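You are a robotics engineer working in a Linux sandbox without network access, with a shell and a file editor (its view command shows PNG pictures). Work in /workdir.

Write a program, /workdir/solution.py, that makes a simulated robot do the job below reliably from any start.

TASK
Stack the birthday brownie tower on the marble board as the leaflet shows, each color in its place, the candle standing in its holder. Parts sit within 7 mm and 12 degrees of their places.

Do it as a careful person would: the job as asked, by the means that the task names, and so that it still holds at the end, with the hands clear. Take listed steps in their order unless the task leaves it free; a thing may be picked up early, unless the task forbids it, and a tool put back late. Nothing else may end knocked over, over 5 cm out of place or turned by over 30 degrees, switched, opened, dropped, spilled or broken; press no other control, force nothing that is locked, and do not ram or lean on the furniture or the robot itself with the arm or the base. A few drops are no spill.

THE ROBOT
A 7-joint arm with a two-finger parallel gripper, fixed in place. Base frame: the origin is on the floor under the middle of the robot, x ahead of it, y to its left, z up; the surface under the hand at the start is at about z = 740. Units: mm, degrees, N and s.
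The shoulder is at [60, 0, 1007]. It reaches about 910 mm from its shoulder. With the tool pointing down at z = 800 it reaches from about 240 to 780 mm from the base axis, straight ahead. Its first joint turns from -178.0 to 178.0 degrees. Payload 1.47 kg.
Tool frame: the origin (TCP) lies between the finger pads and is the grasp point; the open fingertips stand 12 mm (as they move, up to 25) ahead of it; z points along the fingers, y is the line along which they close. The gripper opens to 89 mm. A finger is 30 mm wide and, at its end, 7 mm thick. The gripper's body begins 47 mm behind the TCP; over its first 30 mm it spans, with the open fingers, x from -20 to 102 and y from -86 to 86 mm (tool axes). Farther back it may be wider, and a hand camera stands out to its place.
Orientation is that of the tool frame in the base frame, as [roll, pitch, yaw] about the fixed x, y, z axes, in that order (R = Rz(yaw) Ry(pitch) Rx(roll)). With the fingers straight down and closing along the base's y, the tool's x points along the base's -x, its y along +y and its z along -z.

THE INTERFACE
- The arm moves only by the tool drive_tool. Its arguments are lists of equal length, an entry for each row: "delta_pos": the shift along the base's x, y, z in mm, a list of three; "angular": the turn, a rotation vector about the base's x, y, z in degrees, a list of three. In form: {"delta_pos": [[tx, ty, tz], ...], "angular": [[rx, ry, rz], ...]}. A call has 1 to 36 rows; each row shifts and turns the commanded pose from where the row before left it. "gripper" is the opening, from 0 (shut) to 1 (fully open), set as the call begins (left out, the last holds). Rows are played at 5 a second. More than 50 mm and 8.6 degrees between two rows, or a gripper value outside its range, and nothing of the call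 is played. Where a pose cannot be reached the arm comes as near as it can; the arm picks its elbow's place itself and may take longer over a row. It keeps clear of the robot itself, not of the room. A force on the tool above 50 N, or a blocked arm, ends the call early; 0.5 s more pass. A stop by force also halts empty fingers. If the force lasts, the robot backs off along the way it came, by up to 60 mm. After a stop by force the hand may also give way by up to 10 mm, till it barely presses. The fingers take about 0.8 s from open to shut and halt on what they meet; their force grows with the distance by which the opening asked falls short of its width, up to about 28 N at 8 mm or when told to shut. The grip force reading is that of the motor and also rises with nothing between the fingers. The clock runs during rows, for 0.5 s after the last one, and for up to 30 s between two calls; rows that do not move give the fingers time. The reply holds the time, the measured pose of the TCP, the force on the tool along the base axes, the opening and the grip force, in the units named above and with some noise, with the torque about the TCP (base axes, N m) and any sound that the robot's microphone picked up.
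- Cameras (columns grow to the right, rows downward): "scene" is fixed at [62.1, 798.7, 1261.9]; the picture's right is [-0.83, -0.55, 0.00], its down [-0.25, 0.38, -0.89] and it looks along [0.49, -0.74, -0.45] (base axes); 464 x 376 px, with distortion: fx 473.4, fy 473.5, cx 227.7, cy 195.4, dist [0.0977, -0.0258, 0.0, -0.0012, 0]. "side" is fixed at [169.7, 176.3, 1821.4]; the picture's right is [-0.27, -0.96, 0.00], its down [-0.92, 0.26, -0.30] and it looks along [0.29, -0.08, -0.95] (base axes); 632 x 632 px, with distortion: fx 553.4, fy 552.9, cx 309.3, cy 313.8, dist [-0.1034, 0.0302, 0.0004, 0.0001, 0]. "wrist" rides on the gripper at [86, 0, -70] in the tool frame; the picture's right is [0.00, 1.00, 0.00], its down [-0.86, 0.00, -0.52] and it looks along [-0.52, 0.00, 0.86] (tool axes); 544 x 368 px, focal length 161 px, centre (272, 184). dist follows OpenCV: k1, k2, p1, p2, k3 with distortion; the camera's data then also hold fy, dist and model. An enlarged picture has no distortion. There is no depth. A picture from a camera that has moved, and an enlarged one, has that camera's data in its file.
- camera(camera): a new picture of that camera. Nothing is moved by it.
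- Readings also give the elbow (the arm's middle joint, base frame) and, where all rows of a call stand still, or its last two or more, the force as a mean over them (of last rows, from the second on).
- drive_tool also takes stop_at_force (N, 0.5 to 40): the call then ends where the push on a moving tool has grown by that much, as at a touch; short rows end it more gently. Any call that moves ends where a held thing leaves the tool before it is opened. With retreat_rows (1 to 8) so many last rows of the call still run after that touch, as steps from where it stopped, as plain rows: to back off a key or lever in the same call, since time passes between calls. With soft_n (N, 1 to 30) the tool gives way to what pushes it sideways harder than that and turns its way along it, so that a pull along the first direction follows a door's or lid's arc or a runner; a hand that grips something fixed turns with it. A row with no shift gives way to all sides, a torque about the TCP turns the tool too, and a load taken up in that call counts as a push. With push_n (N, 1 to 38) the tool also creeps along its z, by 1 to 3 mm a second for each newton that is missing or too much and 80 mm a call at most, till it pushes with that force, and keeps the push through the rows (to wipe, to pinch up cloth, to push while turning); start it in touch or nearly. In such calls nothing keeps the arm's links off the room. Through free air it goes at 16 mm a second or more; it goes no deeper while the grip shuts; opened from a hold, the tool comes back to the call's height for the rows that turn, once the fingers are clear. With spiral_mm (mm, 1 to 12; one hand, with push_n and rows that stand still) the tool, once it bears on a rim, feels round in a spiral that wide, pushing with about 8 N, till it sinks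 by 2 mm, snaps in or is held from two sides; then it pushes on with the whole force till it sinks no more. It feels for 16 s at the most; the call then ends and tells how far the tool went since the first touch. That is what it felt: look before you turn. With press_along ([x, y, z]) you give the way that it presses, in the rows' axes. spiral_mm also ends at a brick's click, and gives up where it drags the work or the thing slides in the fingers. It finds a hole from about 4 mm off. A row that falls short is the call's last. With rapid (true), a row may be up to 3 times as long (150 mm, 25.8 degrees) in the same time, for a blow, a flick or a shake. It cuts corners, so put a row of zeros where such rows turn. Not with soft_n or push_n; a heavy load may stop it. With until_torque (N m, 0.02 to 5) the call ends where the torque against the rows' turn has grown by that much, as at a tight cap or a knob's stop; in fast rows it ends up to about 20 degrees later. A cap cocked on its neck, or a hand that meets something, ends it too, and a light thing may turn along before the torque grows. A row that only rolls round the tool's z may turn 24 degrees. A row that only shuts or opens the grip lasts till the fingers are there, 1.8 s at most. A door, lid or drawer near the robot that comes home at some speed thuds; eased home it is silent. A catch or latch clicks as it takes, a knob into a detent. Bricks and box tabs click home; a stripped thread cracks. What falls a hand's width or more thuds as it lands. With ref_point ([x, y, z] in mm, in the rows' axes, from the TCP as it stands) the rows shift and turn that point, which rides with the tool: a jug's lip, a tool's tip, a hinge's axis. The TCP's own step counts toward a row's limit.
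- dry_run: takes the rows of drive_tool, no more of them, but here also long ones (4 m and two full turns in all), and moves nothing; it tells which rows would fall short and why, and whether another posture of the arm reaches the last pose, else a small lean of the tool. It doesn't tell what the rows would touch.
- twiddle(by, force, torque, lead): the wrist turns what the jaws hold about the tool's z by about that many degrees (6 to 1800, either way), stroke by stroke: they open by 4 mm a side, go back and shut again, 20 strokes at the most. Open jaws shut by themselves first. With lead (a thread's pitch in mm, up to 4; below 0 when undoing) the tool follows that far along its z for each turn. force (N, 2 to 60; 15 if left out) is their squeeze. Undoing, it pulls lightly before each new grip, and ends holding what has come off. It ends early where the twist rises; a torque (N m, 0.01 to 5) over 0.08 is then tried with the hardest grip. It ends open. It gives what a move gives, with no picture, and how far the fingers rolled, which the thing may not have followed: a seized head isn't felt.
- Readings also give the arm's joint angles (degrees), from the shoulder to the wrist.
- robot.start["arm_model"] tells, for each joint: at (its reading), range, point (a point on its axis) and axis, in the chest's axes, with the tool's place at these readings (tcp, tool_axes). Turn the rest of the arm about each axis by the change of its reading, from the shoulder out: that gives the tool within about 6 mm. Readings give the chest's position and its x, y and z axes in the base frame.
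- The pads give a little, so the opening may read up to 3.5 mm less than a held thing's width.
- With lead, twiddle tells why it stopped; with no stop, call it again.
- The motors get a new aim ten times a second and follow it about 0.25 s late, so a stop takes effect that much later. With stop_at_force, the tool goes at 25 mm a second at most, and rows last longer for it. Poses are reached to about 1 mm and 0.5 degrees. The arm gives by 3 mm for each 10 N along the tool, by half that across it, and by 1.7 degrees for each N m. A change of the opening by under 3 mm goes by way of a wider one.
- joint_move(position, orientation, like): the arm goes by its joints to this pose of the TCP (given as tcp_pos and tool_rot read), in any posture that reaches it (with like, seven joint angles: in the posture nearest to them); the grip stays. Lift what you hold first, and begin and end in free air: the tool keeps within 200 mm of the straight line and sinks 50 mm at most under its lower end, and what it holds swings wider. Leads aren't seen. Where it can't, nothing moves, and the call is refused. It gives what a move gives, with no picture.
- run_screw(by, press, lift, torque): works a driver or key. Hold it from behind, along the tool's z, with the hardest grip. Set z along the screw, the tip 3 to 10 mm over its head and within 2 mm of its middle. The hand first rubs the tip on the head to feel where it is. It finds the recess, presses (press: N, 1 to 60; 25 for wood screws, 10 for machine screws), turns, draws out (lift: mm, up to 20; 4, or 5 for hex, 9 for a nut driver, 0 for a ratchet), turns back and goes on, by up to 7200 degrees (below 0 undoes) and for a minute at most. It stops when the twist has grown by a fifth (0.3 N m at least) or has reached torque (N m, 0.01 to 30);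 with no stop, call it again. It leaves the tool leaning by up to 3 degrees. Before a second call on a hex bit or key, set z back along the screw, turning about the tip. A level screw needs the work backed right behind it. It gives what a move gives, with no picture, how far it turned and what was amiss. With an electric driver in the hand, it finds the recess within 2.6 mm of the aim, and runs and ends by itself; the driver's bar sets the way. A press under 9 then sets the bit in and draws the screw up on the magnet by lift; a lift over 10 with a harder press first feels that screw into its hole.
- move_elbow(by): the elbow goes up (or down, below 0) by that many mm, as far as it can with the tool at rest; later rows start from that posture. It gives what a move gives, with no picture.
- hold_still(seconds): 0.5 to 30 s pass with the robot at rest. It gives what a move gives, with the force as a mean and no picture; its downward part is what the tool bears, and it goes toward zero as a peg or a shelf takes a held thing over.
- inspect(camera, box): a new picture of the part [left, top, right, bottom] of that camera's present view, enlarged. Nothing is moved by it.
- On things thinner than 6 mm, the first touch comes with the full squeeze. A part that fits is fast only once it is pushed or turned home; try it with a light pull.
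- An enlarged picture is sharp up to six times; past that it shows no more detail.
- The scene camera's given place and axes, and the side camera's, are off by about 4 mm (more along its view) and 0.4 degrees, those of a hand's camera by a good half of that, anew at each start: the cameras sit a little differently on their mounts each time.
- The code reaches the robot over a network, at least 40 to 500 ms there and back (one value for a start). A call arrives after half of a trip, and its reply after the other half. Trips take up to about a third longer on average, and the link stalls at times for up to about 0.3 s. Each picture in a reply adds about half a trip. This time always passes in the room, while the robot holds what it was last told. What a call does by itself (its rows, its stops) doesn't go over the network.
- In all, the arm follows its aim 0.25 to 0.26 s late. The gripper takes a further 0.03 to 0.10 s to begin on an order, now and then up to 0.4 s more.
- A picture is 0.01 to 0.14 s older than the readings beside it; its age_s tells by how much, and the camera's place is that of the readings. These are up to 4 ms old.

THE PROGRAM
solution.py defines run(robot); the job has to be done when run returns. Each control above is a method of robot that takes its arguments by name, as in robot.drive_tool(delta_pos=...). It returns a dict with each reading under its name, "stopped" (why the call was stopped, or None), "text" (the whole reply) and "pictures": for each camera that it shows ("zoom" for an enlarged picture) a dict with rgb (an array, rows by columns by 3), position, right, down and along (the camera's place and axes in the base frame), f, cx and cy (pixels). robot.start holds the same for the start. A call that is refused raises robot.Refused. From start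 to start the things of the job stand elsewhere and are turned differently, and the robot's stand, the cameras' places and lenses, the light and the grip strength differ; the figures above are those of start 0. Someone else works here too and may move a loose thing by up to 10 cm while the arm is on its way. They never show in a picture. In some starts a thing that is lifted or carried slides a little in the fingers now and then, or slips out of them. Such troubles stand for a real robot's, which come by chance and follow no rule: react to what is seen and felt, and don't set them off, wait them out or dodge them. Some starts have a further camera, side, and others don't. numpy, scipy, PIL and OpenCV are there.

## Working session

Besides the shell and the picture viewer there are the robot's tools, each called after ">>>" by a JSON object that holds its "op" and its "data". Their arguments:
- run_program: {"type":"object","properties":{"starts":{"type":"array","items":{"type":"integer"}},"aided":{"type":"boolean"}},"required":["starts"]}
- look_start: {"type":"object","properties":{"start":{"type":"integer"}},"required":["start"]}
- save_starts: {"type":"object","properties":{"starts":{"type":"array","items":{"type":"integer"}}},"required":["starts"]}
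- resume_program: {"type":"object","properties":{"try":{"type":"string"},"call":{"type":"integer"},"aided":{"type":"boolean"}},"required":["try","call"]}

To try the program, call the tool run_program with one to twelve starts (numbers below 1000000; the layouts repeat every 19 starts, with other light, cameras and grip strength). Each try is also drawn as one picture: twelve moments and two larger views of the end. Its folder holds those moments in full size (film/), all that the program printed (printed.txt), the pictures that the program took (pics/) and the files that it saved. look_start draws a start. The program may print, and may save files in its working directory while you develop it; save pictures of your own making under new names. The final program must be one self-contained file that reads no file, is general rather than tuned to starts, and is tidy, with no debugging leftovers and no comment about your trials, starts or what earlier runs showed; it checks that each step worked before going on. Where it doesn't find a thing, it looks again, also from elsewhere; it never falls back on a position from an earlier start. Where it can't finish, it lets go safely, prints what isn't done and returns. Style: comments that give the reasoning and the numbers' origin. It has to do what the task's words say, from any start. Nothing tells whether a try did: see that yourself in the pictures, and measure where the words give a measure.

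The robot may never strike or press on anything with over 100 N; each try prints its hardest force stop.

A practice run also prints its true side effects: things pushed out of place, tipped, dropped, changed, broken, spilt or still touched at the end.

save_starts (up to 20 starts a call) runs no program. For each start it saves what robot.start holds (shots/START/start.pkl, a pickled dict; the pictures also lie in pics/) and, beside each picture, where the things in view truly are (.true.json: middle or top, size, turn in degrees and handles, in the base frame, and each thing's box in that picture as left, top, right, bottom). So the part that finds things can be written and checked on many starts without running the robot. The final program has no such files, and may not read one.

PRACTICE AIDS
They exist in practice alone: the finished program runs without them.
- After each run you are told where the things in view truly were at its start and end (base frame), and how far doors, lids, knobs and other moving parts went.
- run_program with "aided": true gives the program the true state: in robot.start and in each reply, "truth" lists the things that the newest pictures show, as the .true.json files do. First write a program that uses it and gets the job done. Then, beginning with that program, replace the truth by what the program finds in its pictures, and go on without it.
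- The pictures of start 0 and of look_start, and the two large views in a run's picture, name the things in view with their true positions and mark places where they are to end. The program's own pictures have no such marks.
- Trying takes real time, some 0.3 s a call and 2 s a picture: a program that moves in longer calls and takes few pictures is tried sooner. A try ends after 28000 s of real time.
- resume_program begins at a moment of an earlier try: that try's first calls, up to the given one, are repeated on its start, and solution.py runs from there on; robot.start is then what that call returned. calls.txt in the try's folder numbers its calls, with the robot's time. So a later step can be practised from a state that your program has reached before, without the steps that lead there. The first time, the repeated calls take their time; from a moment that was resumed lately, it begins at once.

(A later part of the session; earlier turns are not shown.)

```bash
cd /workdir; sed -n '5,24p' runs/010_start0/trace.txt | cut -c1-160; echo ...; grep -v -e 'fit search' runs/010_start0/trace.txt | grep -v '^  ' | tail -75 | cut -c1-175 | grep -v 'refit \(red\|blondie\|iced\)' | head -60
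```

```text
[14 t=24]   -> [88.1, -2.64, -72.22] [583.7, 2.4, 749.7] 0.07 {'wrist': array([194.33089, 190.24045, 173.14876], dtype=float32), 'scene': array([193.68034, 181.
[14 t=24] survey
[20 t=35]    fit board_stays board [583.8, 1.5, 749.7] yaw 0.3 lean 0.0 m 0.97 s 0.97 d [0.1, -0.9, 0.0] err [-0.2, -0.5, 0.7] 1.3 tilt 0
[20 t=35]    fit find_leaflet leaflet [866.3, 117.2, 829.3] yaw -1.8 lean 30.0 m 0.81 s 0.17 d [-20.9, 17.2, 0.0] 
[20 t=35]    fit search stand [786.6, -183.7, 751.7] yaw 88.2 lean 0.0 m 0.80 s 0.57 d [6.6, 16.3, 0.0] 
[20 t=35]    fit search fudge [542.5, 351.4, 758.7] yaw -1.6 lean 0.0 m 0.89 s 0.54 d [-0.5, 2.4, 0.0] err [-2.5, 0.4, 0.7] 6.4 tilt 0
[20 t=35]    fit search blondie [519.6, 205.9, 758.7] yaw -11.1 lean 0.0 m 0.94 s 0.65 d [0.6, 3.9, 0.0] err [-0.4, -1.1, 0.7] 1.9 tilt 0
[20 t=35]    fit search blondie [558.8, -292.2, 758.7] yaw 11.9 lean 0.0 m 0.92 s 0.66 d [3.8, 3.8, 0.0] err [2.8, -1.2, 0.7] 0.9 tilt 0
[20 t=35]    fit search blondie [649.8, -343.8, 758.7] yaw 11.8 lean 0.0 m 0.95 s 0.61 d [1.8, -2.8, 0.0] err [1.8, 0.2, 0.7] -2.2 tilt 0
[20 t=35]    fit search blondie [480.8, 432.5, 758.7] yaw -4.6 lean 0.0 m 0.98 s 0.19 d [-8.2, -9.5, 0.0] err [-1.2, -3.5, 0.7] 3.4 tilt 0
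[20 t=35]    fit search fudge [530.9, 278.1, 758.7] yaw 0.9 lean 0.0 m 0.91 s 0.60 d [-0.1, -1.9, 0.0] err [-2.1, -0.9, 0.7] 5.9 tilt 0
[20 t=35]    fit search fudge [613.8, -202.3, 758.7] yaw 17.7 lean 0.0 m 0.89 s 0.59 d [1.8, -2.3, 0.0] err [0.8, -0.3, 0.7] 0.7 tilt 0
[20 t=35]    fit search fudge [631.8, -274.0, 758.7] yaw 10.2 lean 0.0 m 0.88 s 0.59 d [-1.2, 1.0, 0.0] err [1.8, -1.0, 0.7] -0.8 tilt 0
[20 t=35]    fit search fudge [455.1, 290.2, 758.7] yaw -6.7 lean 0.0 m 0.88 s 0.60 d [2.1, 1.2, 0.0] err [-2.9, -1.8, 0.7] 4.3 tilt 0
[20 t=35]    fit search fudge [466.1, 365.1, 758.7] yaw -0.2 lean 0.0 m 0.92 s 0.40 d [1.1, 7.1, 0.0] err [-3.9, 1.1, 0.7] 5.8 tilt 0
[20 t=35]    fit search red [539.7, -221.6, 758.7] yaw 14.3 lean 0.0 m 0.92 s 0.64 d [2.7, -0.6, 0.0] err [0.7, -1.6, 0.7] 0.3 tilt 0
[20 t=35]    fit search fudge [575.4, -366.1, 758.7] yaw 12.3 lean 0.0 m 0.87 s 0.47 d [2.4, -7.1, 0.0] err [1.4, -4.1, 0.7] -1.7 tilt 0
[20 t=35]    fit search red [593.0, -433.6, 758.7] yaw 13.8 lean 0.0 m 0.94 s 0.31 d [2.0, -2.6, 0.0] err [2.0, -0.6, 0.7] -0.2 tilt 0
[20 t=35]    fit search iced [444.3, 217.0, 758.7] yaw -8.8 lean 0.0 m 0.75 s 0.55 d [0.3, -3.0, 0.0] err [-0.7, -3.0, 0.7] 1.2 tilt 0
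[20 t=35]    fit search iced [444.5, 216.9, 758.7] yaw -7.8 lean 0.0 m 0.75 s 0.56 d [-17.5, 20.9, 0.0] err [-0.5, -3.1, 0.7] 2.2 tilt 0
...
[137 t=188]    dry would fall short: row 3, 4, 5, 6, 7, 8, 9 (row 3: joint 1, 6 at its end (1 is at the shoulder); short by 14.0 mm and 6.0 degrees; no clear posture reaches t
[138 t=188]    dry would fall short: row 6, 7, 8, 9, 10, 11, 12 (row 6: joint 7 at its end (1 is at the shoulder); short by 19.0 mm and 11.0 degrees; no clear posture reaches 
[139 t=188]    dry would fall short: row 5, 6, 7, 8, 9, 10, 11, 12 (row 5: joint 1, 6 at its end (1 is at the shoulder); short by 35.0 mm and 21.0 degrees; another posture of 
[140 t=188]    dry would fall short: row 4, 5, 6 (row 4: joint 1 at its end (1 is at the shoulder); short by 130.0 mm and 10.0 degrees; another posture of the arm reaches the 
[141 t=188]    dry would fall short: row 6, 7, 8, 9, 10, 11, 12 (row 6: joint 7 at its end (1 is at the shoulder); short by 10.0 mm and 6.0 degrees; no clear posture reaches t
[142 t=188]    dry would fall short: row 4, 5, 6, 7, 8, 9, 10, 11, 12 (row 4: joint 1, 6 at its end (1 is at the shoulder); short by 22.0 mm and 14.0 degrees; another posture 
[143 t=188]    dry would fall short: row 2, 3, 4, 5, 6 (row 2: joint 1, 6 at its end (1 is at the shoulder); short by 19.0 mm and 3.0 degrees; no clear posture reaches the las
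[144 t=188]    dry would fall short: row 7, 8, 9, 10, 11, 12 (row 7: joint 7 at its end (1 is at the shoulder); short by 48.0 mm and 30.0 degrees; no clear posture reaches the
[147 t=202]    fit refit fudge [630.9, -272.1, 758.7] yaw 11.8 lean 0.0 m 0.00 s 0.00 d [0.0, 0.0, 0.0] err [0.9, 0.9, 0.7] 0.8 tilt 0
[147 t=202]    fit refit fudge [572.9, -362.6, 758.7] yaw 14.1 lean 0.0 m 0.99 s 0.42 d [-1.8, -0.7, 0.0] err [-1.1, -0.6, 0.7] 0.1 tilt 0
[148 t=202]    dry would fall short: row 6 (row 6: joint 1 at its end (1 is at the shoulder); short by 17.0 mm and 1.0 degrees; another posture of the arm reaches the last pos
[149 t=202]    dry would fall short: row 7 (row 7: joint 1 at its end (1 is at the shoulder); short by 20.0 mm and 1.0 degrees; another posture of the arm reaches the last pos
[150 t=202]    dry would fall short: row 6, 7, 8, 9, 10 (row 6: joint 1 at its end (1 is at the shoulder); short by 1.0 mm and 16.0 degrees; another posture of the arm reaches
[154 t=211]   -> [646.5, -340.2, 786.8] [646.61, -340.92, 786.47, -74.92, 15.0] w 41.9 load [-3.36, 0.0, 23.58] 14.9
[157 t=214]    fit measure_load blondie [584.2, -54.9, 810.4] yaw 89.9 lean 0.9 m 0.98 s 0.89 d [0.0, -1.1, -3.7] err [0.2, 0.1, 1.4] -0.1 tilt 0
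[157 t=214]    fit board_stays board [583.0, 4.0, 749.7] yaw 0.0 lean 0.0 m 0.96 s 0.43 d [-0.7, 1.6, 0.0] err [-1.0, 2.0, 0.7] 1.0 tilt 0
[158 t=216] lower [583.76, -50.71, 800.09, -89.93, 14.9] 11
[159 t=219]   -> [583.9, -51.4, 801.0] [583.76, -50.71, 801.0, -89.93, 14.9] w 41.9 load [-3.28, -0.0, 27.46] 14.07
[159 t=219] let_go 48.0
[162 t=222] fill 5
[162 t=222] fetch
[165 t=226]    fit refit fudge [630.0, -271.6, 756.3] yaw 12.2 lean 0.0 m 0.98 s 0.95 d [-0.9, 0.5, -2.4] err [-0.0, 1.4, -1.7] 1.2 tilt 0
[169 t=233]   -> [631.3, -272.7, 779.9] [630.36, -271.96, 780.18, -77.77, 0.0] w 42.0 load [-1.44, 0.0, 23.55] 0.3
[172 t=237]    fit measure_load fudge [642.5, 63.8, 810.3] yaw 179.7 lean 0.3 m 0.99 s 0.89 d [0.0, 0.0, -1.3] err [-0.5, -0.2, -0.7] 0.7 tilt 0
[172 t=237]    fit board_stays board [580.3, 3.2, 749.7] yaw 0.3 lean 0.0 m 0.92 s 0.47 d [-3.4, 0.8, 0.0] err [-3.7, 1.2, 0.7] 1.3 tilt 0
[173 t=239] lower [641.89, 64.97, 797.59, 0.07, 0.3] 11
[174 t=242]   -> [642.4, 65.4, 795.9] [641.89, 64.97, 795.9, 0.07, 0.3] w 42.0 load [-1.4, -0.0, 24.88] 0.62
[174 t=242] let_go 48.0
[177 t=246]    fit refit fudge [642.0, 65.4, 772.7] yaw 0.2 lean 0.0 m 0.98 s 0.99 d [0.9, 0.0, 0.0] err [0.0, -0.6, 0.7] 0.2 tilt 0
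[177 t=246] fill 5
[177 t=246] fetch
[180 t=248]    fit refit fudge [642.2, 65.3, 772.7] yaw 0.4 lean 0.0 m 0.98 s 0.99 d [0.2, -0.1, 0.0] err [0.2, -0.7, 0.7] 0.4 tilt 0
[184 t=255]   -> [642.5, 66.6, 804.1] [642.26, 65.74, 804.11, 0.45, 0.0] w 42.0 load [-0.42, 0.0, 31.39] 0.2
[186 t=257] lower [640.93, 59.47, 804.1, 0.07, 0.2] 11
[187 t=259]   -> [640.2, 58.9, 804.3] [640.93, 59.47, 804.3, 0.07, 0.2] w 42.0 load [-0.42, 0.0, 31.39] 0.2
[187 t=259] let_go 48.0
[190 t=262]    fit refit fudge [640.0, 58.9, 772.7] yaw 0.4 lean 0.0 m 0.98 s 0.99 d [0.1, -0.0, 0.0] err [-0.0, -0.1, 0.7] 0.4 tilt 0
[190 t=262] fill 6
[190 t=262] fetch
[193 t=266]    fit refit fudge [532.2, 279.1, 758.1] yaw -3.9 lean 0.0 m 0.99 s 0.96 d [-1.2, -0.8, -0.6] err [-0.8, 0.1, 0.1] 1.1 tilt 0
[193 t=266]    fit refit fudge [543.8, 351.4, 758.7] yaw -7.3 lean 0.0 m 0.98 s 0.97 d [-1.1, 0.1, 0.0] err [-1.2, 0.4, 0.7] 0.7 tilt 0
[193 t=266]    fit refit fudge [458.1, 291.0, 758.7] yaw -9.9 lean 0.0 m 0.97 s 0.92 d [-0.2, 0.2, 0.0] err [0.1, -1.0, 0.7] 1.1 tilt 0
[197 t=273]   -> [532.8, 278.2, 782.1] [532.35, 278.81, 782.04, -3.94, 0.0] w 42.0 load [-0.79, 0.0, 23.96] 0.2
[200 t=277]    fit measure_load fudge [639.9, -58.7, 805.7] yaw 179.9 lean 1.9 m 0.99 s 0.85 d [-0.4, -0.0, -6.8] err [-1.1, 0.3, -1.3] -0.1 tilt 1
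[200 t=277]    fit board_stays board [579.7, 2.2, 749.7] yaw -0.1 lean 0.0 m 0.91 s 0.38 d [-4.0, -0.2, 0.0] err [-4.3, 0.2, 0.7] 0.9 tilt 0
[201 t=278] lower [641.95, -60.04, 803.47, 0.07, 0.2] 11
[202 t=282]   -> [642.1, -61.3, 801.9] [641.95, -60.04, 801.9, 0.07, 0.2] w 42.0 load [-1.28, -0.01, 30.77] -1.47
[202 t=282] let_go 48.0
[205 t=285]    fit refit fudge [641.8, -60.7, 772.7] yaw 0.3 lean 0.0 m 0.99 s 0.99 d [0.8, 0.6, 0.0] err [-0.2, 0.3, 0.7] 0.3 tilt 0
[205 t=285] fill 6
[205 t=285] fetch
[208 t=287]    fit refit fudge [641.7, -60.8, 772.7] yaw 0.3 lean 0.0 m 0.99 s 0.98 d [-0.2, -0.2, 0.0] err [-0.3, 0.2, 0.7] 0.3 tilt 0
[212 t=294]   -> [642.1, -61.2, 804.1] [641.78, -60.94, 804.11, 0.31, 0.0] w 42.1 load [-0.64, 0.0, 31.39] 0.4
[214 t=296] lower [641.19, -54.53, 804.1, 0.07, 0.4] 11
[215 t=298]   -> [640.7, -55.1, 804.3] [641.19, -54.53, 804.3, 0.07, 0.4] w 42.1 load [-0.64, 0.0, 31.39] 0.4
[215 t=298] let_go 48.0
[218 t=301]    fit refit fudge [641.1, -55.1, 772.7] yaw 0.3 lean 0.0 m 0.99 s 0.99 d [0.8, -0.0, 0.0] err [0.1, -0.1, 0.7] 0.3 tilt 0
[218 t=301] fill 7
[218 t=301] fetch
[221 t=306]    fit refit fudge [544.6, 351.0, 758.5] yaw -7.3 lean 0.0 m 0.98 s 0.97 d [-0.3, -0.4, -0.2] err [-0.4, -0.0, 0.5] 0.7 tilt 0
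```

```bash
cd /workdir; grep -c . runs/010_start14/trace.txt; grep -E '\] (fill|park|survey|examine|!!|check)' runs/010_start14/trace.txt | sed 's/ t=[0-9]*//' | head -60 | tr '\n' ' ' | cut -c1-1500; echo; grep dry runs/010_start14/trace.txt | head -4 | cut -c1-330;  grep dry runs/010_start0/trace.txt | head -3 | cut -c1-330
```

```text
2136
[14] survey [20] fill 0 [35] fill 1 [50] fill 2 [65] fill 3 [80] fill 4 [95] fill 5 [110] fill 5 [123] fill 6 [138] fill 6 [151] fill 7 [166] fill 7 [179] fill 8 [189] !! fill the board is no longer where it was [191] survey [197] fill 2 [197] examine blondie [221] fill 2 [234] fill 8 [249] fill 8 [262] check_tower [264] fill 9 [279] fill 10 [279] examine red [298] !! fill the board is no longer where it was [300] survey [306] fill 2 [306] examine blondie [315] examine fudge [324] examine fudge [341] park [349] fill 7 [364] fill 7 [377] check_tower [379] fill 10 [418] park [428] fill 10 [465] park [475] fill 10 [512] park [522] fill 10 [559] park [569] fill 10 [606] park [616] fill 10 [653] park [663] fill 10 [700] park [710] fill 10 [747] park [757] fill 10 [787] park [797] fill 10 [827] park [836] fill 10 [866] park [875] fill 10 [905] park [914] fill 10 [944] park 

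[325 t=532]    dry would fall short: row 4, 5, 6 (row 4: joint 6, 7 at its end (1 is at the shoulder); short by 3.0 mm and 2.0 degrees; another posture of the arm reaches the last pose)
[380 t=613]    dry would fall short: row 4, 5, 6 (row 4: joint 6 at its end (1 is at the shoulder); short by 96.0 mm and 6.0 degrees; another posture of the arm reaches the last pose)
[381 t=613]    dry would fall short: row 4, 5, 6 (row 4: joint 6, 7 at its end (1 is at the shoulder); short by 107.0 mm and 19.0 degrees; another posture of the arm reaches the last pose)
[382 t=613]    dry would fall short: row 4, 5, 6, 7 (row 4: joint 6 at its end (1 is at the shoulder); short by 28.0 mm and 7.0 degrees; another posture of the arm reaches the last pose)
[79 t=121]    dry would fall short: row 4, 5, 6 (row 4: joint 1 at its end (1 is at the shoulder); short by 8.0 mm and 0.0 degrees; another posture of the arm reaches the last pose)
[80 t=121]    dry would fall short: row 4, 5, 6 (row 4: joint 1 at its end (1 is at the shoulder); short by 8.0 mm and 2.0 degrees; another posture of the arm reaches the last pose)
[123 t=188]    dry would fall short: row 3, 4, 5, 6 (row 3: joint 1, 6 at its end (1 is at the shoulder); short by 81.0 mm and 15.0 degrees; another posture of the arm reaches the last pose)
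```

```bash
cd /workdir && wc -l src/*.py dev/*.py && cat src/a_shapes.py
```

```text
   193 src/a_shapes.py
   247 src/b_sight.py
   121 src/c_arm.py
   650 src/d_job.py
   109 dev/base.py
   108 dev/base2.py
     8 dev/cls.py
    40 dev/cstats.py
    56 dev/debug.py
    35 dev/e1.py
    40 dev/e2.py
    30 dev/e3.py
    28 dev/e4.py
     7 dev/ed.py
    39 dev/explib.py
     8 dev/ld.py
    15 dev/mont.py
    38 dev/off1.py
     7 dev/pics.py
  1211 dev/prog.py
    25 dev/replay.py
    45 dev/t1.py
    37 dev/t2.py
  3097 total
"""Stacks the birthday brownie tower on the marble board, with holder and candle.

The program keeps a model of everything on the table as simple solids. It places each
solid by fitting its outline to the colours in the pictures, plans the hand's way against
the same solids, and always does the first step of the leaflet that the model shows as
not done. So a thing that was moved or has slipped is simply found and fetched again.

Units: mm, degrees, N. A pose of the hand is [x, y, z, yaw, tilt]: at yaw 0 the fingers
close along y with the camera on the far side, and tilt swings the fingertips towards
the camera's side. The line of closing is always level.
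"""
import collections
import copy
import heapq
import itertools

import cv2
import numpy as np
from scipy.ndimage import map_coordinates
from scipy.optimize import least_squares, minimize
from scipy.spatial.transform import Rotation

X, Y, Z = np.eye(3)
CORNERS = np.array(list(itertools.product((-1.0, 1.0), repeat=3)))


class Mishap(Exception):
    """A step did not turn out as planned; the text says what was seen or felt."""


# ---------------------------------------------------------------- geometry

def turn(vector):
    """Rotation matrix of a rotation vector in degrees."""
    return cv2.Rodrigues(np.radians(np.asarray(vector, float)))[0]


def attitude(yaw, tilt):
    return turn(Z * yaw) @ turn(Y * -tilt) @ np.diag([1.0, -1.0, -1.0])


def heading(yaw):
    return turn(Z * yaw)[:, 0]


def bearing(vector):
    return np.degrees(np.arctan2(vector[1], vector[0]))


def wrap(angle, period=360):
    return (angle + period / 2) % period - period / 2


def raised(pose, height):
    return pose + [0, 0, height, 0, 0]


def apart(a, b):
    """Level distance between two points."""
    return np.hypot(a[0] - b[0], a[1] - b[1])


def block(half, bevel=0.0, level=0.0):
    """Corner points of a block with bevelled edges."""
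    return np.vstack([CORNERS * (np.array(half) - bevel * (1 - axis)) for axis in (X, Y, Z)]) + Z * level


def lathe(*rings):
    """Points of a convex round solid, from (radius, level) pairs."""
    return np.array([heading(a) * radius + Z * level for radius, level in rings for a in range(0, 360, 20)])


def gap(ours, theirs):
    """Least gap between two lists of boxes (centre, axes, half size), by separating axes."""
    pairs = np.indices((len(ours), len(theirs))).reshape(2, -1)
    (ca, ra, ha), (cb, rb, hb) = ([np.array(field)[index] for field in zip(*boxes)]
                                  for boxes, index in zip((ours, theirs), pairs))
    rows_a, rows_b = ra.transpose(0, 2, 1), rb.transpose(0, 2, 1)
    crossed = np.cross(rows_a[:, :, None], rows_b[:, None]).reshape(-1, 9, 3)
    axes = np.concatenate([rows_a, rows_b, crossed], axis=1)
    length = np.linalg.norm(axes, axis=2)
    room = (abs(axes @ (cb - ca)[..., None]) - abs(axes @ ra) @ ha[..., None] - abs(axes @ rb) @ hb[..., None])[..., 0]
    return np.where(length > 0.01, room / (length + 1e-9), -np.inf).max(axis=1).min()


# ---------------------------------------------------------------- the things

# Sizes of the kit, as measured in enlarged pictures.
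SIDE, HIGH = 42.0, 28.0         # a square
PITCH, CELL = 57.0, 47.0        # the gold outlines on the board
SQUARE_HALF = (SIDE / 2, SIDE / 2, HIGH / 2)
SQUARE = block((20.5, 20.5, 13.6), bevel=1.8)   # its rounded, lumpy outline shows a little smaller
SQUARES = ("fudge", "blondie", "red", "iced")
PINS = ("holder", "candle")

# For each kind: half its size, and its convex parts with their colours. The origin is the
# middle and z is up. The holder's flange has its underside at the origin.
KINDS = {
    "fudge": (SQUARE_HALF, [("brown", SQUARE)]),
    "blondie": (SQUARE_HALF, [("yellow", SQUARE)]),
    "red": (SQUARE_HALF, [("red", SQUARE)]),
    "iced": (SQUARE_HALF, [("brown", SQUARE), ("white", block((20, 20, 0.3), level=13.4))]),
    "holder": ((11, 11, 15), [("pink", lathe((0.6, -15), (2, -10), (2, 0))),
                              ("pink", lathe((10.4, 0), (10.4, 2.5))),
                              ("pink", lathe((6.5, 2.5), (6.5, 15)))]),
    "candle": ((3.5, 3.5, 30), [("blue", lathe((2.5, -30), (3.5, -29), (3.5, 27), (1.5, 30)))]),
    "hole": ((3.7, 3.7, 0), [("dark", lathe((3.7, 0)))]),
    "stand": ((50, 20, 11), [("yellow", block((50, 20, 11)))]),
    "board": ((105, 105, 9), [("white", block((105, 105, 9)))]),
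    # An A3 card that leans back by 30 degrees on a folded foot; its box takes in all behind it.
    "leaflet": ((80, 210, 148.5), [("white", np.array([(x, y, z) for y in (-210, 210)
                                                       for x, z in ((-80, -148.5), (-80, 148.5), (80, -56))]))]),
}

# The leaflet's steps 2 to 6 in their order: kind, steps of the grid away from the robot
# and to its left, layer.
PLAN = [("fudge", 0, 0, 0),
        ("blondie", 1, 0, 0), ("blondie", -1, 0, 0), ("blondie", 0, 1, 0), ("blondie", 0, -1, 0),
        ("fudge", 1, 1, 0), ("fudge", 1, -1, 0), ("fudge", -1, 1, 0), ("fudge", -1, -1, 0),
        ("fudge", 0.5, 0.5, 1), ("red", 0.5, -0.5, 1), ("fudge", -0.5, -0.5, 1), ("red", -0.5, 0.5, 1),
        ("iced", 0, 0, 2)]


class Body:
    """A thing of some kind at some place."""

    def __init__(self, kind, centre, axes=np.eye(3), floor=-np.inf):
        self.kind, self.centre, self.axes = kind, np.array(centre, float), axes
        self.half = np.array(KINDS[kind][0], float)
        self.floor = floor      # what is below this level is stuck in a hole, out of sight
        self.match = 0.0        # of the last fit: overlap of outline and colour, 0 to 1
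        self.seen = 0.0         # of the last fit: the share of the outline that was in sight
        self.sure = False       # whether it is known how it lies

    def moved(self, shift, spin=(0, 0, 0)):
        other = copy.copy(self)
        other.centre, other.axes = self.centre + shift, turn(spin) @ self.axes
        return other

    def become(self, other):
        vars(self).update(vars(other))

    def parts(self):
        return [(colour, np.maximum(points @ self.axes.T + self.centre, [-np.inf, -np.inf, self.floor]))
                for colour, points in KINDS[self.kind][1]]

    def along(self, level):
        """The point on its own upright axis at this level."""
        return self.centre + self.axes[:, 2] * level

    @property
    def box(self):
        return self.centre, self.axes, self.half

    @property
    def top(self):
        return self.centre[2] + abs(self.axes[2]) @ self.half

    @property
    def bottom(self):
        return max(2 * self.centre[2] - self.top, self.floor)

    @property
    def yaw(self):
        return bearing(self.axes[:, 0])

    @property
    def lean(self):
        """Angle from upright. A plain square is the same either way up."""
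        up = self.axes[2, 2]
        return np.degrees(np.arccos(min(1.0, up if self.kind in ("iced",) + PINS else abs(up))))


def fingertip(width):
    """How far the fingertips stand ahead of the TCP (felt by touching the table)."""
    return np.interp(width, [0, 12, 42, 50, 60, 89], [25, 25.3, 24, 23.2, 21.2, 12.5])


def hand_boxes(position, axes, width):
    """The hand as boxes: those that the wrist camera can see, and those behind it."""
    tip, inner = fingertip(width), width / 2
    finger = [(15, 0, 7, tip - 42, tip),            # blade
              (10, 0, 14, tip - 42, tip - 7.5),     # rib on its back
              (15, 2, 22, tip - 55, tip - 30),      # knuckle
              (15, 6, 45, -47, tip - 50)]           # link
    spans = [((-x, side * (inner + y0), z0), (x, side * (inner + y1), z1))
             for x, y0, y1, z0, z1 in finger for side in (1, -1)]
    spans.append(((-20, -45, -55), (20, 45, -38)))  # palm
    behind = [((-20, -86, -77), (102, 86, -47)), ((-50, -60, -260), (110, 60, -77))]
    return [[(position + axes @ np.mean(span, axis=0), axes, abs(np.subtract(*span)) / 2) for span in group]
            for group in (spans, behind)]
```

```bash
cd /workdir && cat src/b_sight.py && cat src/c_arm.py
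```

```text
# ---------------------------------------------------------------- sight

# Colours, taken relative to the board's white paper so that light and colour cast drop out:
# u = log(red / green), v = log(green / blue), light = log(red). Each limit lies midway
# between the colours it parts (table u -0.17, v -0.14; parchment 0.05, 0.15; fudge 0.11 to
# 0.36, up to 0.2; blondie and wood 0.2, 0.4; red 0.5 and more, 0; pink 0.6, -0.3; candle
# -0.7, -0.6). A pixel has the colour where all the margins are above zero.
COLOURS = {
    "brown": lambda u, v, light: (u - 0.08, 0.47 - u, v + 0.12, (-0.5 - light) / 4,
                                  0.6 * u + 0.035 - v + 0.1 * np.clip(-1.3 - light, 0, 2)),
    "yellow": lambda u, v, light: (u - 0.09, 0.5 - u, v - 0.23, v - 0.6 * u - 0.1),
    "red": lambda u, v, light: (u - 0.45, v + 0.17),
    "white": lambda u, v, light: (u + v + 0.15 + light.clip(0), 0.1 - u, 0.085 - v, (light + 1.1) / 4),
    "pink": lambda u, v, light: (u - 0.22, -0.1 - v),
    "blue": lambda u, v, light: ((-0.75 - u - v) / 2,),
    "dark": lambda u, v, light: ((-1.3 - light) / 8,),
}
SOFTNESS = 0.04     # about the grain of u and v in dark places

# Ways in which a fit may shift (first three) and turn a body, each with its first step.
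SLIDE = [[4, 0, 0, 0, 0, 0], [0, 4, 0, 0, 0, 0]]
RISE = [[0, 0, 4, 0, 0, 0]]
SPIN = [[0, 0, 0, 0, 0, 8]]
TIP = [[0, 0, 0, 8, 0, 0], [0, 0, 0, 0, 8, 0]]


class View:
    """A picture with its camera's place. The camera's axes are the rows right, down, along."""

    def __init__(self, picture, position, axes, white, hand=()):
        self.rgb = cv2.GaussianBlur(picture["rgb"].astype(np.float32), (0, 0), 0.8)
        self.position, self.axes, self.white = position, axes, white
        self.hand = [CORNERS * half @ turned.T + centre for centre, turned, half in hand]
        self.f = picture["f"]
        self.middle = np.array([picture["cx"], picture["cy"]]) - 0.5    # pixel centres are at whole numbers
        self.maps = {}

    def project(self, points):
        local = (points - self.position) @ self.axes.T
        return local[..., :2] / np.maximum(local[..., 2:], 1.0) * self.f + self.middle

    def cast(self, pixels, level):
        """Where the rays through these pixels meet a level plane."""
        rays = np.c_[(pixels - self.middle) / self.f, np.ones(len(pixels))] @ self.axes
        return self.position + rays * ((level - self.position[2]) / rays[:, 2:])

    def distance(self, point):
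        return np.linalg.norm(point - self.position)

    def scale(self, point):
        """Pixels to the mm at this point."""
        return self.f / max((point - self.position) @ self.axes[2], 20.0)

    def sample(self, image, points):
        """The image's values where these points show; 0 outside the picture."""
        pixels = self.project(points)
        return map_coordinates(image, [pixels[..., 1], pixels[..., 0]], order=1)

    def logs(self):
        red, green, blue = np.moveaxis(np.log((self.rgb + 4) / (self.white + 4)), 2, 0).astype(np.float32)
        return red - green, green - blue, red

    def colour(self, name):
        """+1 where a pixel has that colour, -1 where it has not."""
        if name not in self.maps:
            self.maps[name] = np.clip(np.min(COLOURS[name](*self.logs()), axis=0) / SOFTNESS, -1, 1)
        return self.maps[name]

    def cover(self, solids, margin=0.0):
        """Mask of the pixels that these convex solids cover, widened by a margin in mm."""
        mask = np.zeros(self.rgb.shape[:2], np.uint8)
        for points in solids:
            # What lies behind the camera is cut off, 10 mm in front of the lens.
            depth = (points - self.position) @ self.axes[2] - 10
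            i, j = np.nonzero((depth[:, None] > 0) & (depth <= 0))
            cuts = points[i] + (points[j] - points[i]) * (depth[i] / (depth[i] - depth[j]))[:, None]
            points = np.vstack([points[depth > 0], cuts])
            if len(points):
                hull = cv2.convexHull(np.rint(self.project(points)).astype(np.int32))
                cv2.fillConvexPoly(mask, hull, 1)
                cv2.polylines(mask, [hull], True, 1, int(np.clip(2 * margin * self.scale(points.mean(axis=0)), 1, 60)))
        return mask > 0

    def evidence(self, name, others, body=None):
        """The colour's map, cleared where it says nothing about the body: on the hand, on
        other things of that colour, and where things in front may hide it."""
        def in_front(other):
            nearer = self.distance(other.centre) < self.distance(body.centre)
            return other.top > body.bottom + 4 and (nearer or other.bottom > body.top - 4)

        votes = self.colour(name).copy()
        fronts = [other for other in others if body is not None and in_front(other)]
        hidden = self.cover([points for other in fronts for _, points in other.parts()], 1)
        votes[hidden] = np.maximum(votes[hidden], 0)
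        explained = np.zeros(votes.shape, bool)
        for other in sorted(others, key=lambda other: (other.bottom // 12, -self.distance(other.centre))):
            for colour, points in other.parts():
                if colour == name or other.kind == "leaflet":   # the leaflet is printed in all the colours
                    explained |= self.cover([points], 2)
                else:
                    explained &= ~self.cover([points])
        votes[explained & (votes > 0)] = 0
        votes[self.cover(self.hand, 0.3)] = 0
        return votes


class Window:
    """The part of a view round one body, resampled so that every fit costs about the same."""
    SIZE = 160

    def __init__(self, view, body, others, margin):
        self.view = view
        self.colours = sorted({colour for colour, _ in KINDS[body.kind][1]})
        pixels = view.project(np.vstack([points for _, points in body.parts()]))
        limit = view.rgb.shape[1::-1]
        low, high = np.clip(pixels.min(axis=0), 0, limit), np.clip(pixels.max(axis=0), 0, limit)
        span = max(high - low) + 2 * margin * view.scale(body.centre)
        self.corner, self.zoom = (low + high - span) / 2, self.SIZE / span
        warp = np.c_[np.eye(2), -self.corner] * self.zoom
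        self.votes = np.dstack([cv2.warpAffine(view.evidence(name, others, body), warp, (self.SIZE, self.SIZE))
                                for name in self.colours])
        self.area = max(self.paint(body).sum(), 100.0)

    def paint(self, body):
        """The body as it would show, a layer for each colour, the nearer parts on top."""
        canvas = np.zeros(self.votes.shape, np.uint8)
        parts = body.parts()
        if len(self.colours) > 1:
            parts.sort(key=lambda part: -self.view.distance(part[1].mean(axis=0)))
        for colour, points in parts:
            sixteenths = (self.view.project(points) - self.corner) * self.zoom * 16
            cv2.fillConvexPoly(canvas, cv2.convexHull(sixteenths.astype(np.int32)),
                               [255 * (name == colour) for name in self.colours], cv2.LINE_AA, 4)
        return canvas * np.float32(1 / 255)

    def score(self, body):
        return np.vdot(self.paint(body), self.votes) / self.area

    def tally(self, body):
        """Areas: coloured inside the outline, in sight inside it, coloured just outside it."""
        inside = self.paint(body)
        reach = 2 * int(max(2, 6 * self.view.scale(body.centre) * self.zoom)) + 1
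        whole = inside.sum(axis=2)
        ring = (cv2.dilate(whole, np.ones((reach, reach))) - whole)[..., None]
        coloured = np.maximum(self.votes, 0)
        return np.array([(inside * coloured).sum(), (inside * abs(self.votes)).sum(), (ring * coloured).sum()]) / self.area


def fit(guesses, views, others, freedoms, margin=15, stiffness=0.001):
    """Moves a body till its outline best covers its colour in all the views, and returns the
    best outcome of these first guesses. The stiffness keeps it where the views can't tell."""
    windows = [Window(view, guesses[0], others, margin) for view in views]
    freedoms = np.array(freedoms, float)

    def settle(guess, size, fineness):
        def placed(steps):
            return guess.moved(*np.split(steps @ freedoms, 2))

        def cost(steps):
            body = placed(steps)
            return stiffness * steps @ steps - np.mean([window.score(body) for window in windows])

        steps = np.zeros(len(freedoms))
        for spread in size:     # a fresh simplex gets the search out of a narrow valley
            simplex = steps + spread * np.vstack([np.zeros_like(steps), np.eye(len(steps))])
            best = minimize(cost, steps, method="Nelder-Mead",
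                            options={"initial_simplex": simplex, "xatol": fineness, "fatol": 1.0})
            steps = best.x
        return best.fun, placed(steps)

    if len(guesses) > 1:
        guesses = [min((settle(guess, [1.5], 0.15) for guess in guesses), key=lambda outcome: outcome[0])[1]]
    body = settle(guesses[0], [1.0, -0.4], 0.02)[1]
    coloured, in_sight, spilt = np.mean([window.tally(body) for window in windows], axis=0)
    body.match, body.seen = coloured / (in_sight + spilt + 1e-6), in_sight
    return body


def peaks(views, colours, others, size, levels):
    """Yields the places where all views show a patch of these colours, best first."""
    cell = 3.0
    grid = np.stack(np.meshgrid(np.arange(330, 1000, cell), np.arange(-620, 620, cell), 0.0, indexing="ij"), -1)[:, :, 0]
    votes = [np.max([view.evidence(name, others) for name in colours], axis=0).clip(0) for view in views]
    width = int(size / cell) | 1
    layers = []
    for level in levels:
        total = sum(cv2.remap(vote, view.project(grid + Z * level).astype(np.float32), None, cv2.INTER_LINEAR)
                    for view, vote in zip(views, votes))
        # Rays through like things in a row also meet in the air, so the lower place counts more.
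        layers.append(cv2.blur(total / len(views), (width, width)) * (1 - 0.001 * (level - levels[0])))
    layers = np.array(layers)
    while layers.max() > 0.5 / len(views):
        k, i, j = np.unravel_index(layers.argmax(), layers.shape)
        yield grid[i, j] + Z * levels[k]
        layers[:, np.linalg.norm(grid - grid[i, j], axis=2) < 30] = -1


def find_board(view, table):
    """The board is the white square frame, 210 mm across, with no white just outside it."""
    cell = 4.0
    grid = np.stack(np.meshgrid(np.arange(250, 1000, cell), np.arange(-450, 450, cell), table + 18.0, indexing="ij"), -1)[:, :, 0]
    white = view.sample(view.colour("white"), grid)
    offsets = (np.moveaxis(np.indices((81, 81)), 0, 2) - 40) * cell
    outcomes = []
    for yaw in range(-45, 45, 5):
        ring = abs(offsets @ turn(Z * yaw)[:2, :2]).max(axis=2)
        frame, outside = (ring > 82) & (ring < 102), (ring > 108) & (ring < 118)
        score = cv2.filter2D(white, -1, frame / frame.sum() - outside / outside.sum())
        outcomes.append((score.max(), yaw, score.argmax()))
    _, yaw, index = max(outcomes)
    return fit([Body("board", grid.reshape(-1, 3)[index] - Z * 9, turn(Z * yaw))], [view], [], SLIDE + SPIN)


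def grid_marks():
    """Points on the gold outlines and the directions across them, in the board's frame."""
    cells, sides = (-PITCH, 0, PITCH), (-CELL / 2, CELL / 2)
    marks = np.array([(a + side, b + step, 9) for a in cells for b in cells for side in sides for step in range(-16, 17, 8)])
    return np.vstack([marks, marks[:, [1, 0, 2]]]), np.repeat([X, Y], len(marks), axis=0)


def find_marks(view, board):
    """Finds the gold outlines near where the board should have them: (which marks, pixels)."""
    marks, across = grid_marks()
    offsets = np.arange(-16, 16.01, 0.25)
    lines = marks[:, None] + across[:, None] * offsets[:, None]
    gold = view.logs()[1]
    gold[view.cover(view.hand, 3)] = np.nan
    profile = np.mean([view.sample(gold, (lines + np.cross(across, Z)[:, None] * step) @ board.axes.T + board.centre)
                       for step in (-3, -1.5, 0, 1.5, 3)], axis=0)
    # A line is yellower than the paper 2 mm to either side of it.
    ridge = np.nan_to_num(profile - np.maximum(np.roll(profile, 8, 1), np.roll(profile, -8, 1))).clip(0)
    ridge[:, abs(offsets) > 14] = 0
    # Lines are only 10 mm apart, so all of one direction first vote on a common shift.
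    for group in (across[:, 0] == 1, across[:, 1] == 1):
        common = offsets[np.convolve(ridge[group].sum(axis=0), np.hanning(13), "same").argmax()]
        ridge[group] *= abs(offsets - common) < 4
    found = ridge.max(axis=1) > max(0.012, 0.2 * np.percentile(ridge.max(axis=1), 80))
    weights = (ridge - 0.3 * ridge.max(axis=1, keepdims=True)).clip(0)[found]
    spots = marks[found] + across[found] * (weights @ offsets / weights.sum(axis=1))[:, None]
    return found, view.project(spots @ board.axes.T + board.centre)


def paper_colour(view, board):
    spots = np.array([(a, b, 9) for a in np.arange(-70, 71, 7) for b in np.arange(-70, 71, 7)]) @ board.axes.T + board.centre
    return np.array([np.median(view.sample(view.rgb[..., k], spots)) for k in range(3)])


# ---------------------------------------------------------------- the arm

class Arm:
    """Moves the hand through poses and takes its pictures."""
    OPEN = 89.0
    HOME = np.array([430.0, 0.0, 1020.0, 0.0, 0.0])

    def __init__(self, robot):
        self.robot, self.state = robot, robot.start
        picture = robot.start["pictures"]["wrist"]
        # The wrist camera in the tool's frame; calibrating corrects both.
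        self.lens = self.axes.T @ (picture["position"] - self.position)
        self.sight = Rotation.from_matrix(self.camera_axes(picture) @ self.axes).as_matrix()
        self.white = {}
        self.aim = self.HOME.copy()
        self.aim_axes = attitude(*self.aim[3:])

    @staticmethod
    def camera_axes(picture):
        return np.array([picture["right"], picture["down"], picture["along"]])

    @property
    def position(self):
        return np.array(self.state["tcp_pos"], float)

    @property
    def axes(self):
        return Rotation.from_euler("xyz", self.state["tool_rot"], degrees=True).as_matrix()

    @property
    def width(self):
        return self.state["gripper_width"]

    def unfold(self):
        """Goes to the posture with the elbow up and the last joint in the middle of its range."""
        self.state = self.robot.joint_move(position=self.HOME[:3].tolist(), orientation=[180, 0, 0],
                                           like=[0, -10, 0, 125, 0, 65, 0])

    def waypoints(self, targets, step, swing):
        poses = [self.aim]
        for target, length in zip(targets, np.broadcast_to(step, len(targets))):
            change = target - poses[-1]
            count = int(np.ceil(max(np.linalg.norm(change[:3]) / length, np.linalg.norm(change[3:]) / swing, 1)))
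            poses += list(poses[-1] + change * np.arange(1, count + 1)[:, None] / count)
        return poses[1:]

    def rows(self, poses):
        axes = [self.aim_axes] + [attitude(*pose[3:]) for pose in poses]
        return {"delta_pos": np.diff([self.aim] + poses, axis=0)[:, :3].tolist(),
                "angular": [Rotation.from_matrix(b @ a.T).as_rotvec(degrees=True).tolist() for a, b in zip(axes, axes[1:])]}

    def can_reach(self, targets):
        return not self.robot.dry_run(**self.rows(self.waypoints(targets, 150, 30)[:36])).get("would fall short")

    def move(self, *targets, step=45, rest=2, opening=None, feel=None):
        """Goes through these poses in straight lines; step is the mm a row, for all or for each.
        With feel (N) it stops at a touch and then returns True."""
        poses = self.waypoints(targets, step, 8)
        poses += [(poses or [self.aim])[-1]] * rest     # the arm follows late and needs these rows to settle
        options = {} if opening is None else {"gripper": opening / self.OPEN}
        if feel:
            options["stop_at_force"] = feel
        for first in range(0, len(poses), 36):
            batch = poses[first:first + 36]
            self.state = self.robot.drive_tool(**self.rows(batch), **options)
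            self.aim, self.aim_axes = batch[-1].copy(), attitude(*batch[-1][3:])
            stopped = self.state["stopped"]
            if stopped:
                touched = feel and "as was asked" in stopped
                self.take_aim(batch[0][3], keep_line=touched)
                if touched:
                    return True
                raise Mishap(stopped)
        if rest >= 2:
            # Single readings scatter by 0.5 mm about the commanded pose; larger gaps are real.
            error = self.position - self.aim[:3]
            self.aim[:3] += error * (1.0 if np.linalg.norm(error) > 2 else 0.3)
            if np.linalg.norm(error) > 8:
                self.take_aim(self.aim[3])
                raise Mishap("the arm fell short of its goal")
        return False

    def take_aim(self, yaw, keep_line=False):
        """After a stop the commanded pose is known only from the readings."""
        if keep_line:
            self.aim[2] = self.position[2]
            return
        self.state = self.robot.hold_still(seconds=0.5)
        self.aim_axes = self.axes
        yaw += wrap(bearing(self.axes[:, 1]) + 90 - yaw)
        fingers = self.axes[:, 2]
        self.aim = np.r_[self.position, yaw, np.degrees(np.arctan2(fingers @ heading(yaw), -fingers[2]))]

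    def grip(self, opening):
        self.move(rest=1, opening=opening)

    def look(self, point=None, radius=None, camera="wrist"):
        """A new view, enlarged to show about this radius (mm) round the point."""
        def view_of(picture):
            if camera == "wrist":
                place = self.position + self.axes @ self.lens, self.sight @ self.axes.T
            else:
                place = picture["position"], self.camera_axes(picture)
            return View(picture, *place, self.white.get(camera), hand_boxes(self.position, self.axes, self.width)[0])

        if point is None:
            return view_of(self.robot.camera(camera=camera)["pictures"][camera])
        whole = view_of(self.robot.start["pictures"][camera])
        size = np.array(whole.rgb.shape[1::-1])
        half = size / 2 * np.clip(radius * whole.scale(point) / (size[1] / 2), 1 / 6, 1)    # sharp up to six times
        middle = np.clip(whole.project(point), half, size - half)
        box = [int(round(edge)) for edge in (*(middle - half), *(middle + half))]
        return view_of(self.robot.inspect(camera=camera, box=box)["pictures"]["zoom"])

    def facing(self, point, yaw, tilt, distance, ahead=8):
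        """The pose that has the point at this distance from the camera, so many degrees
        above the picture's middle, where the fingers don't hide it."""
        ray = self.sight[2] * np.cos(np.radians(ahead)) - self.sight[1] * np.sin(np.radians(ahead))
        return np.r_[point - attitude(yaw, tilt) @ (self.lens + ray * distance), yaw, tilt]
```

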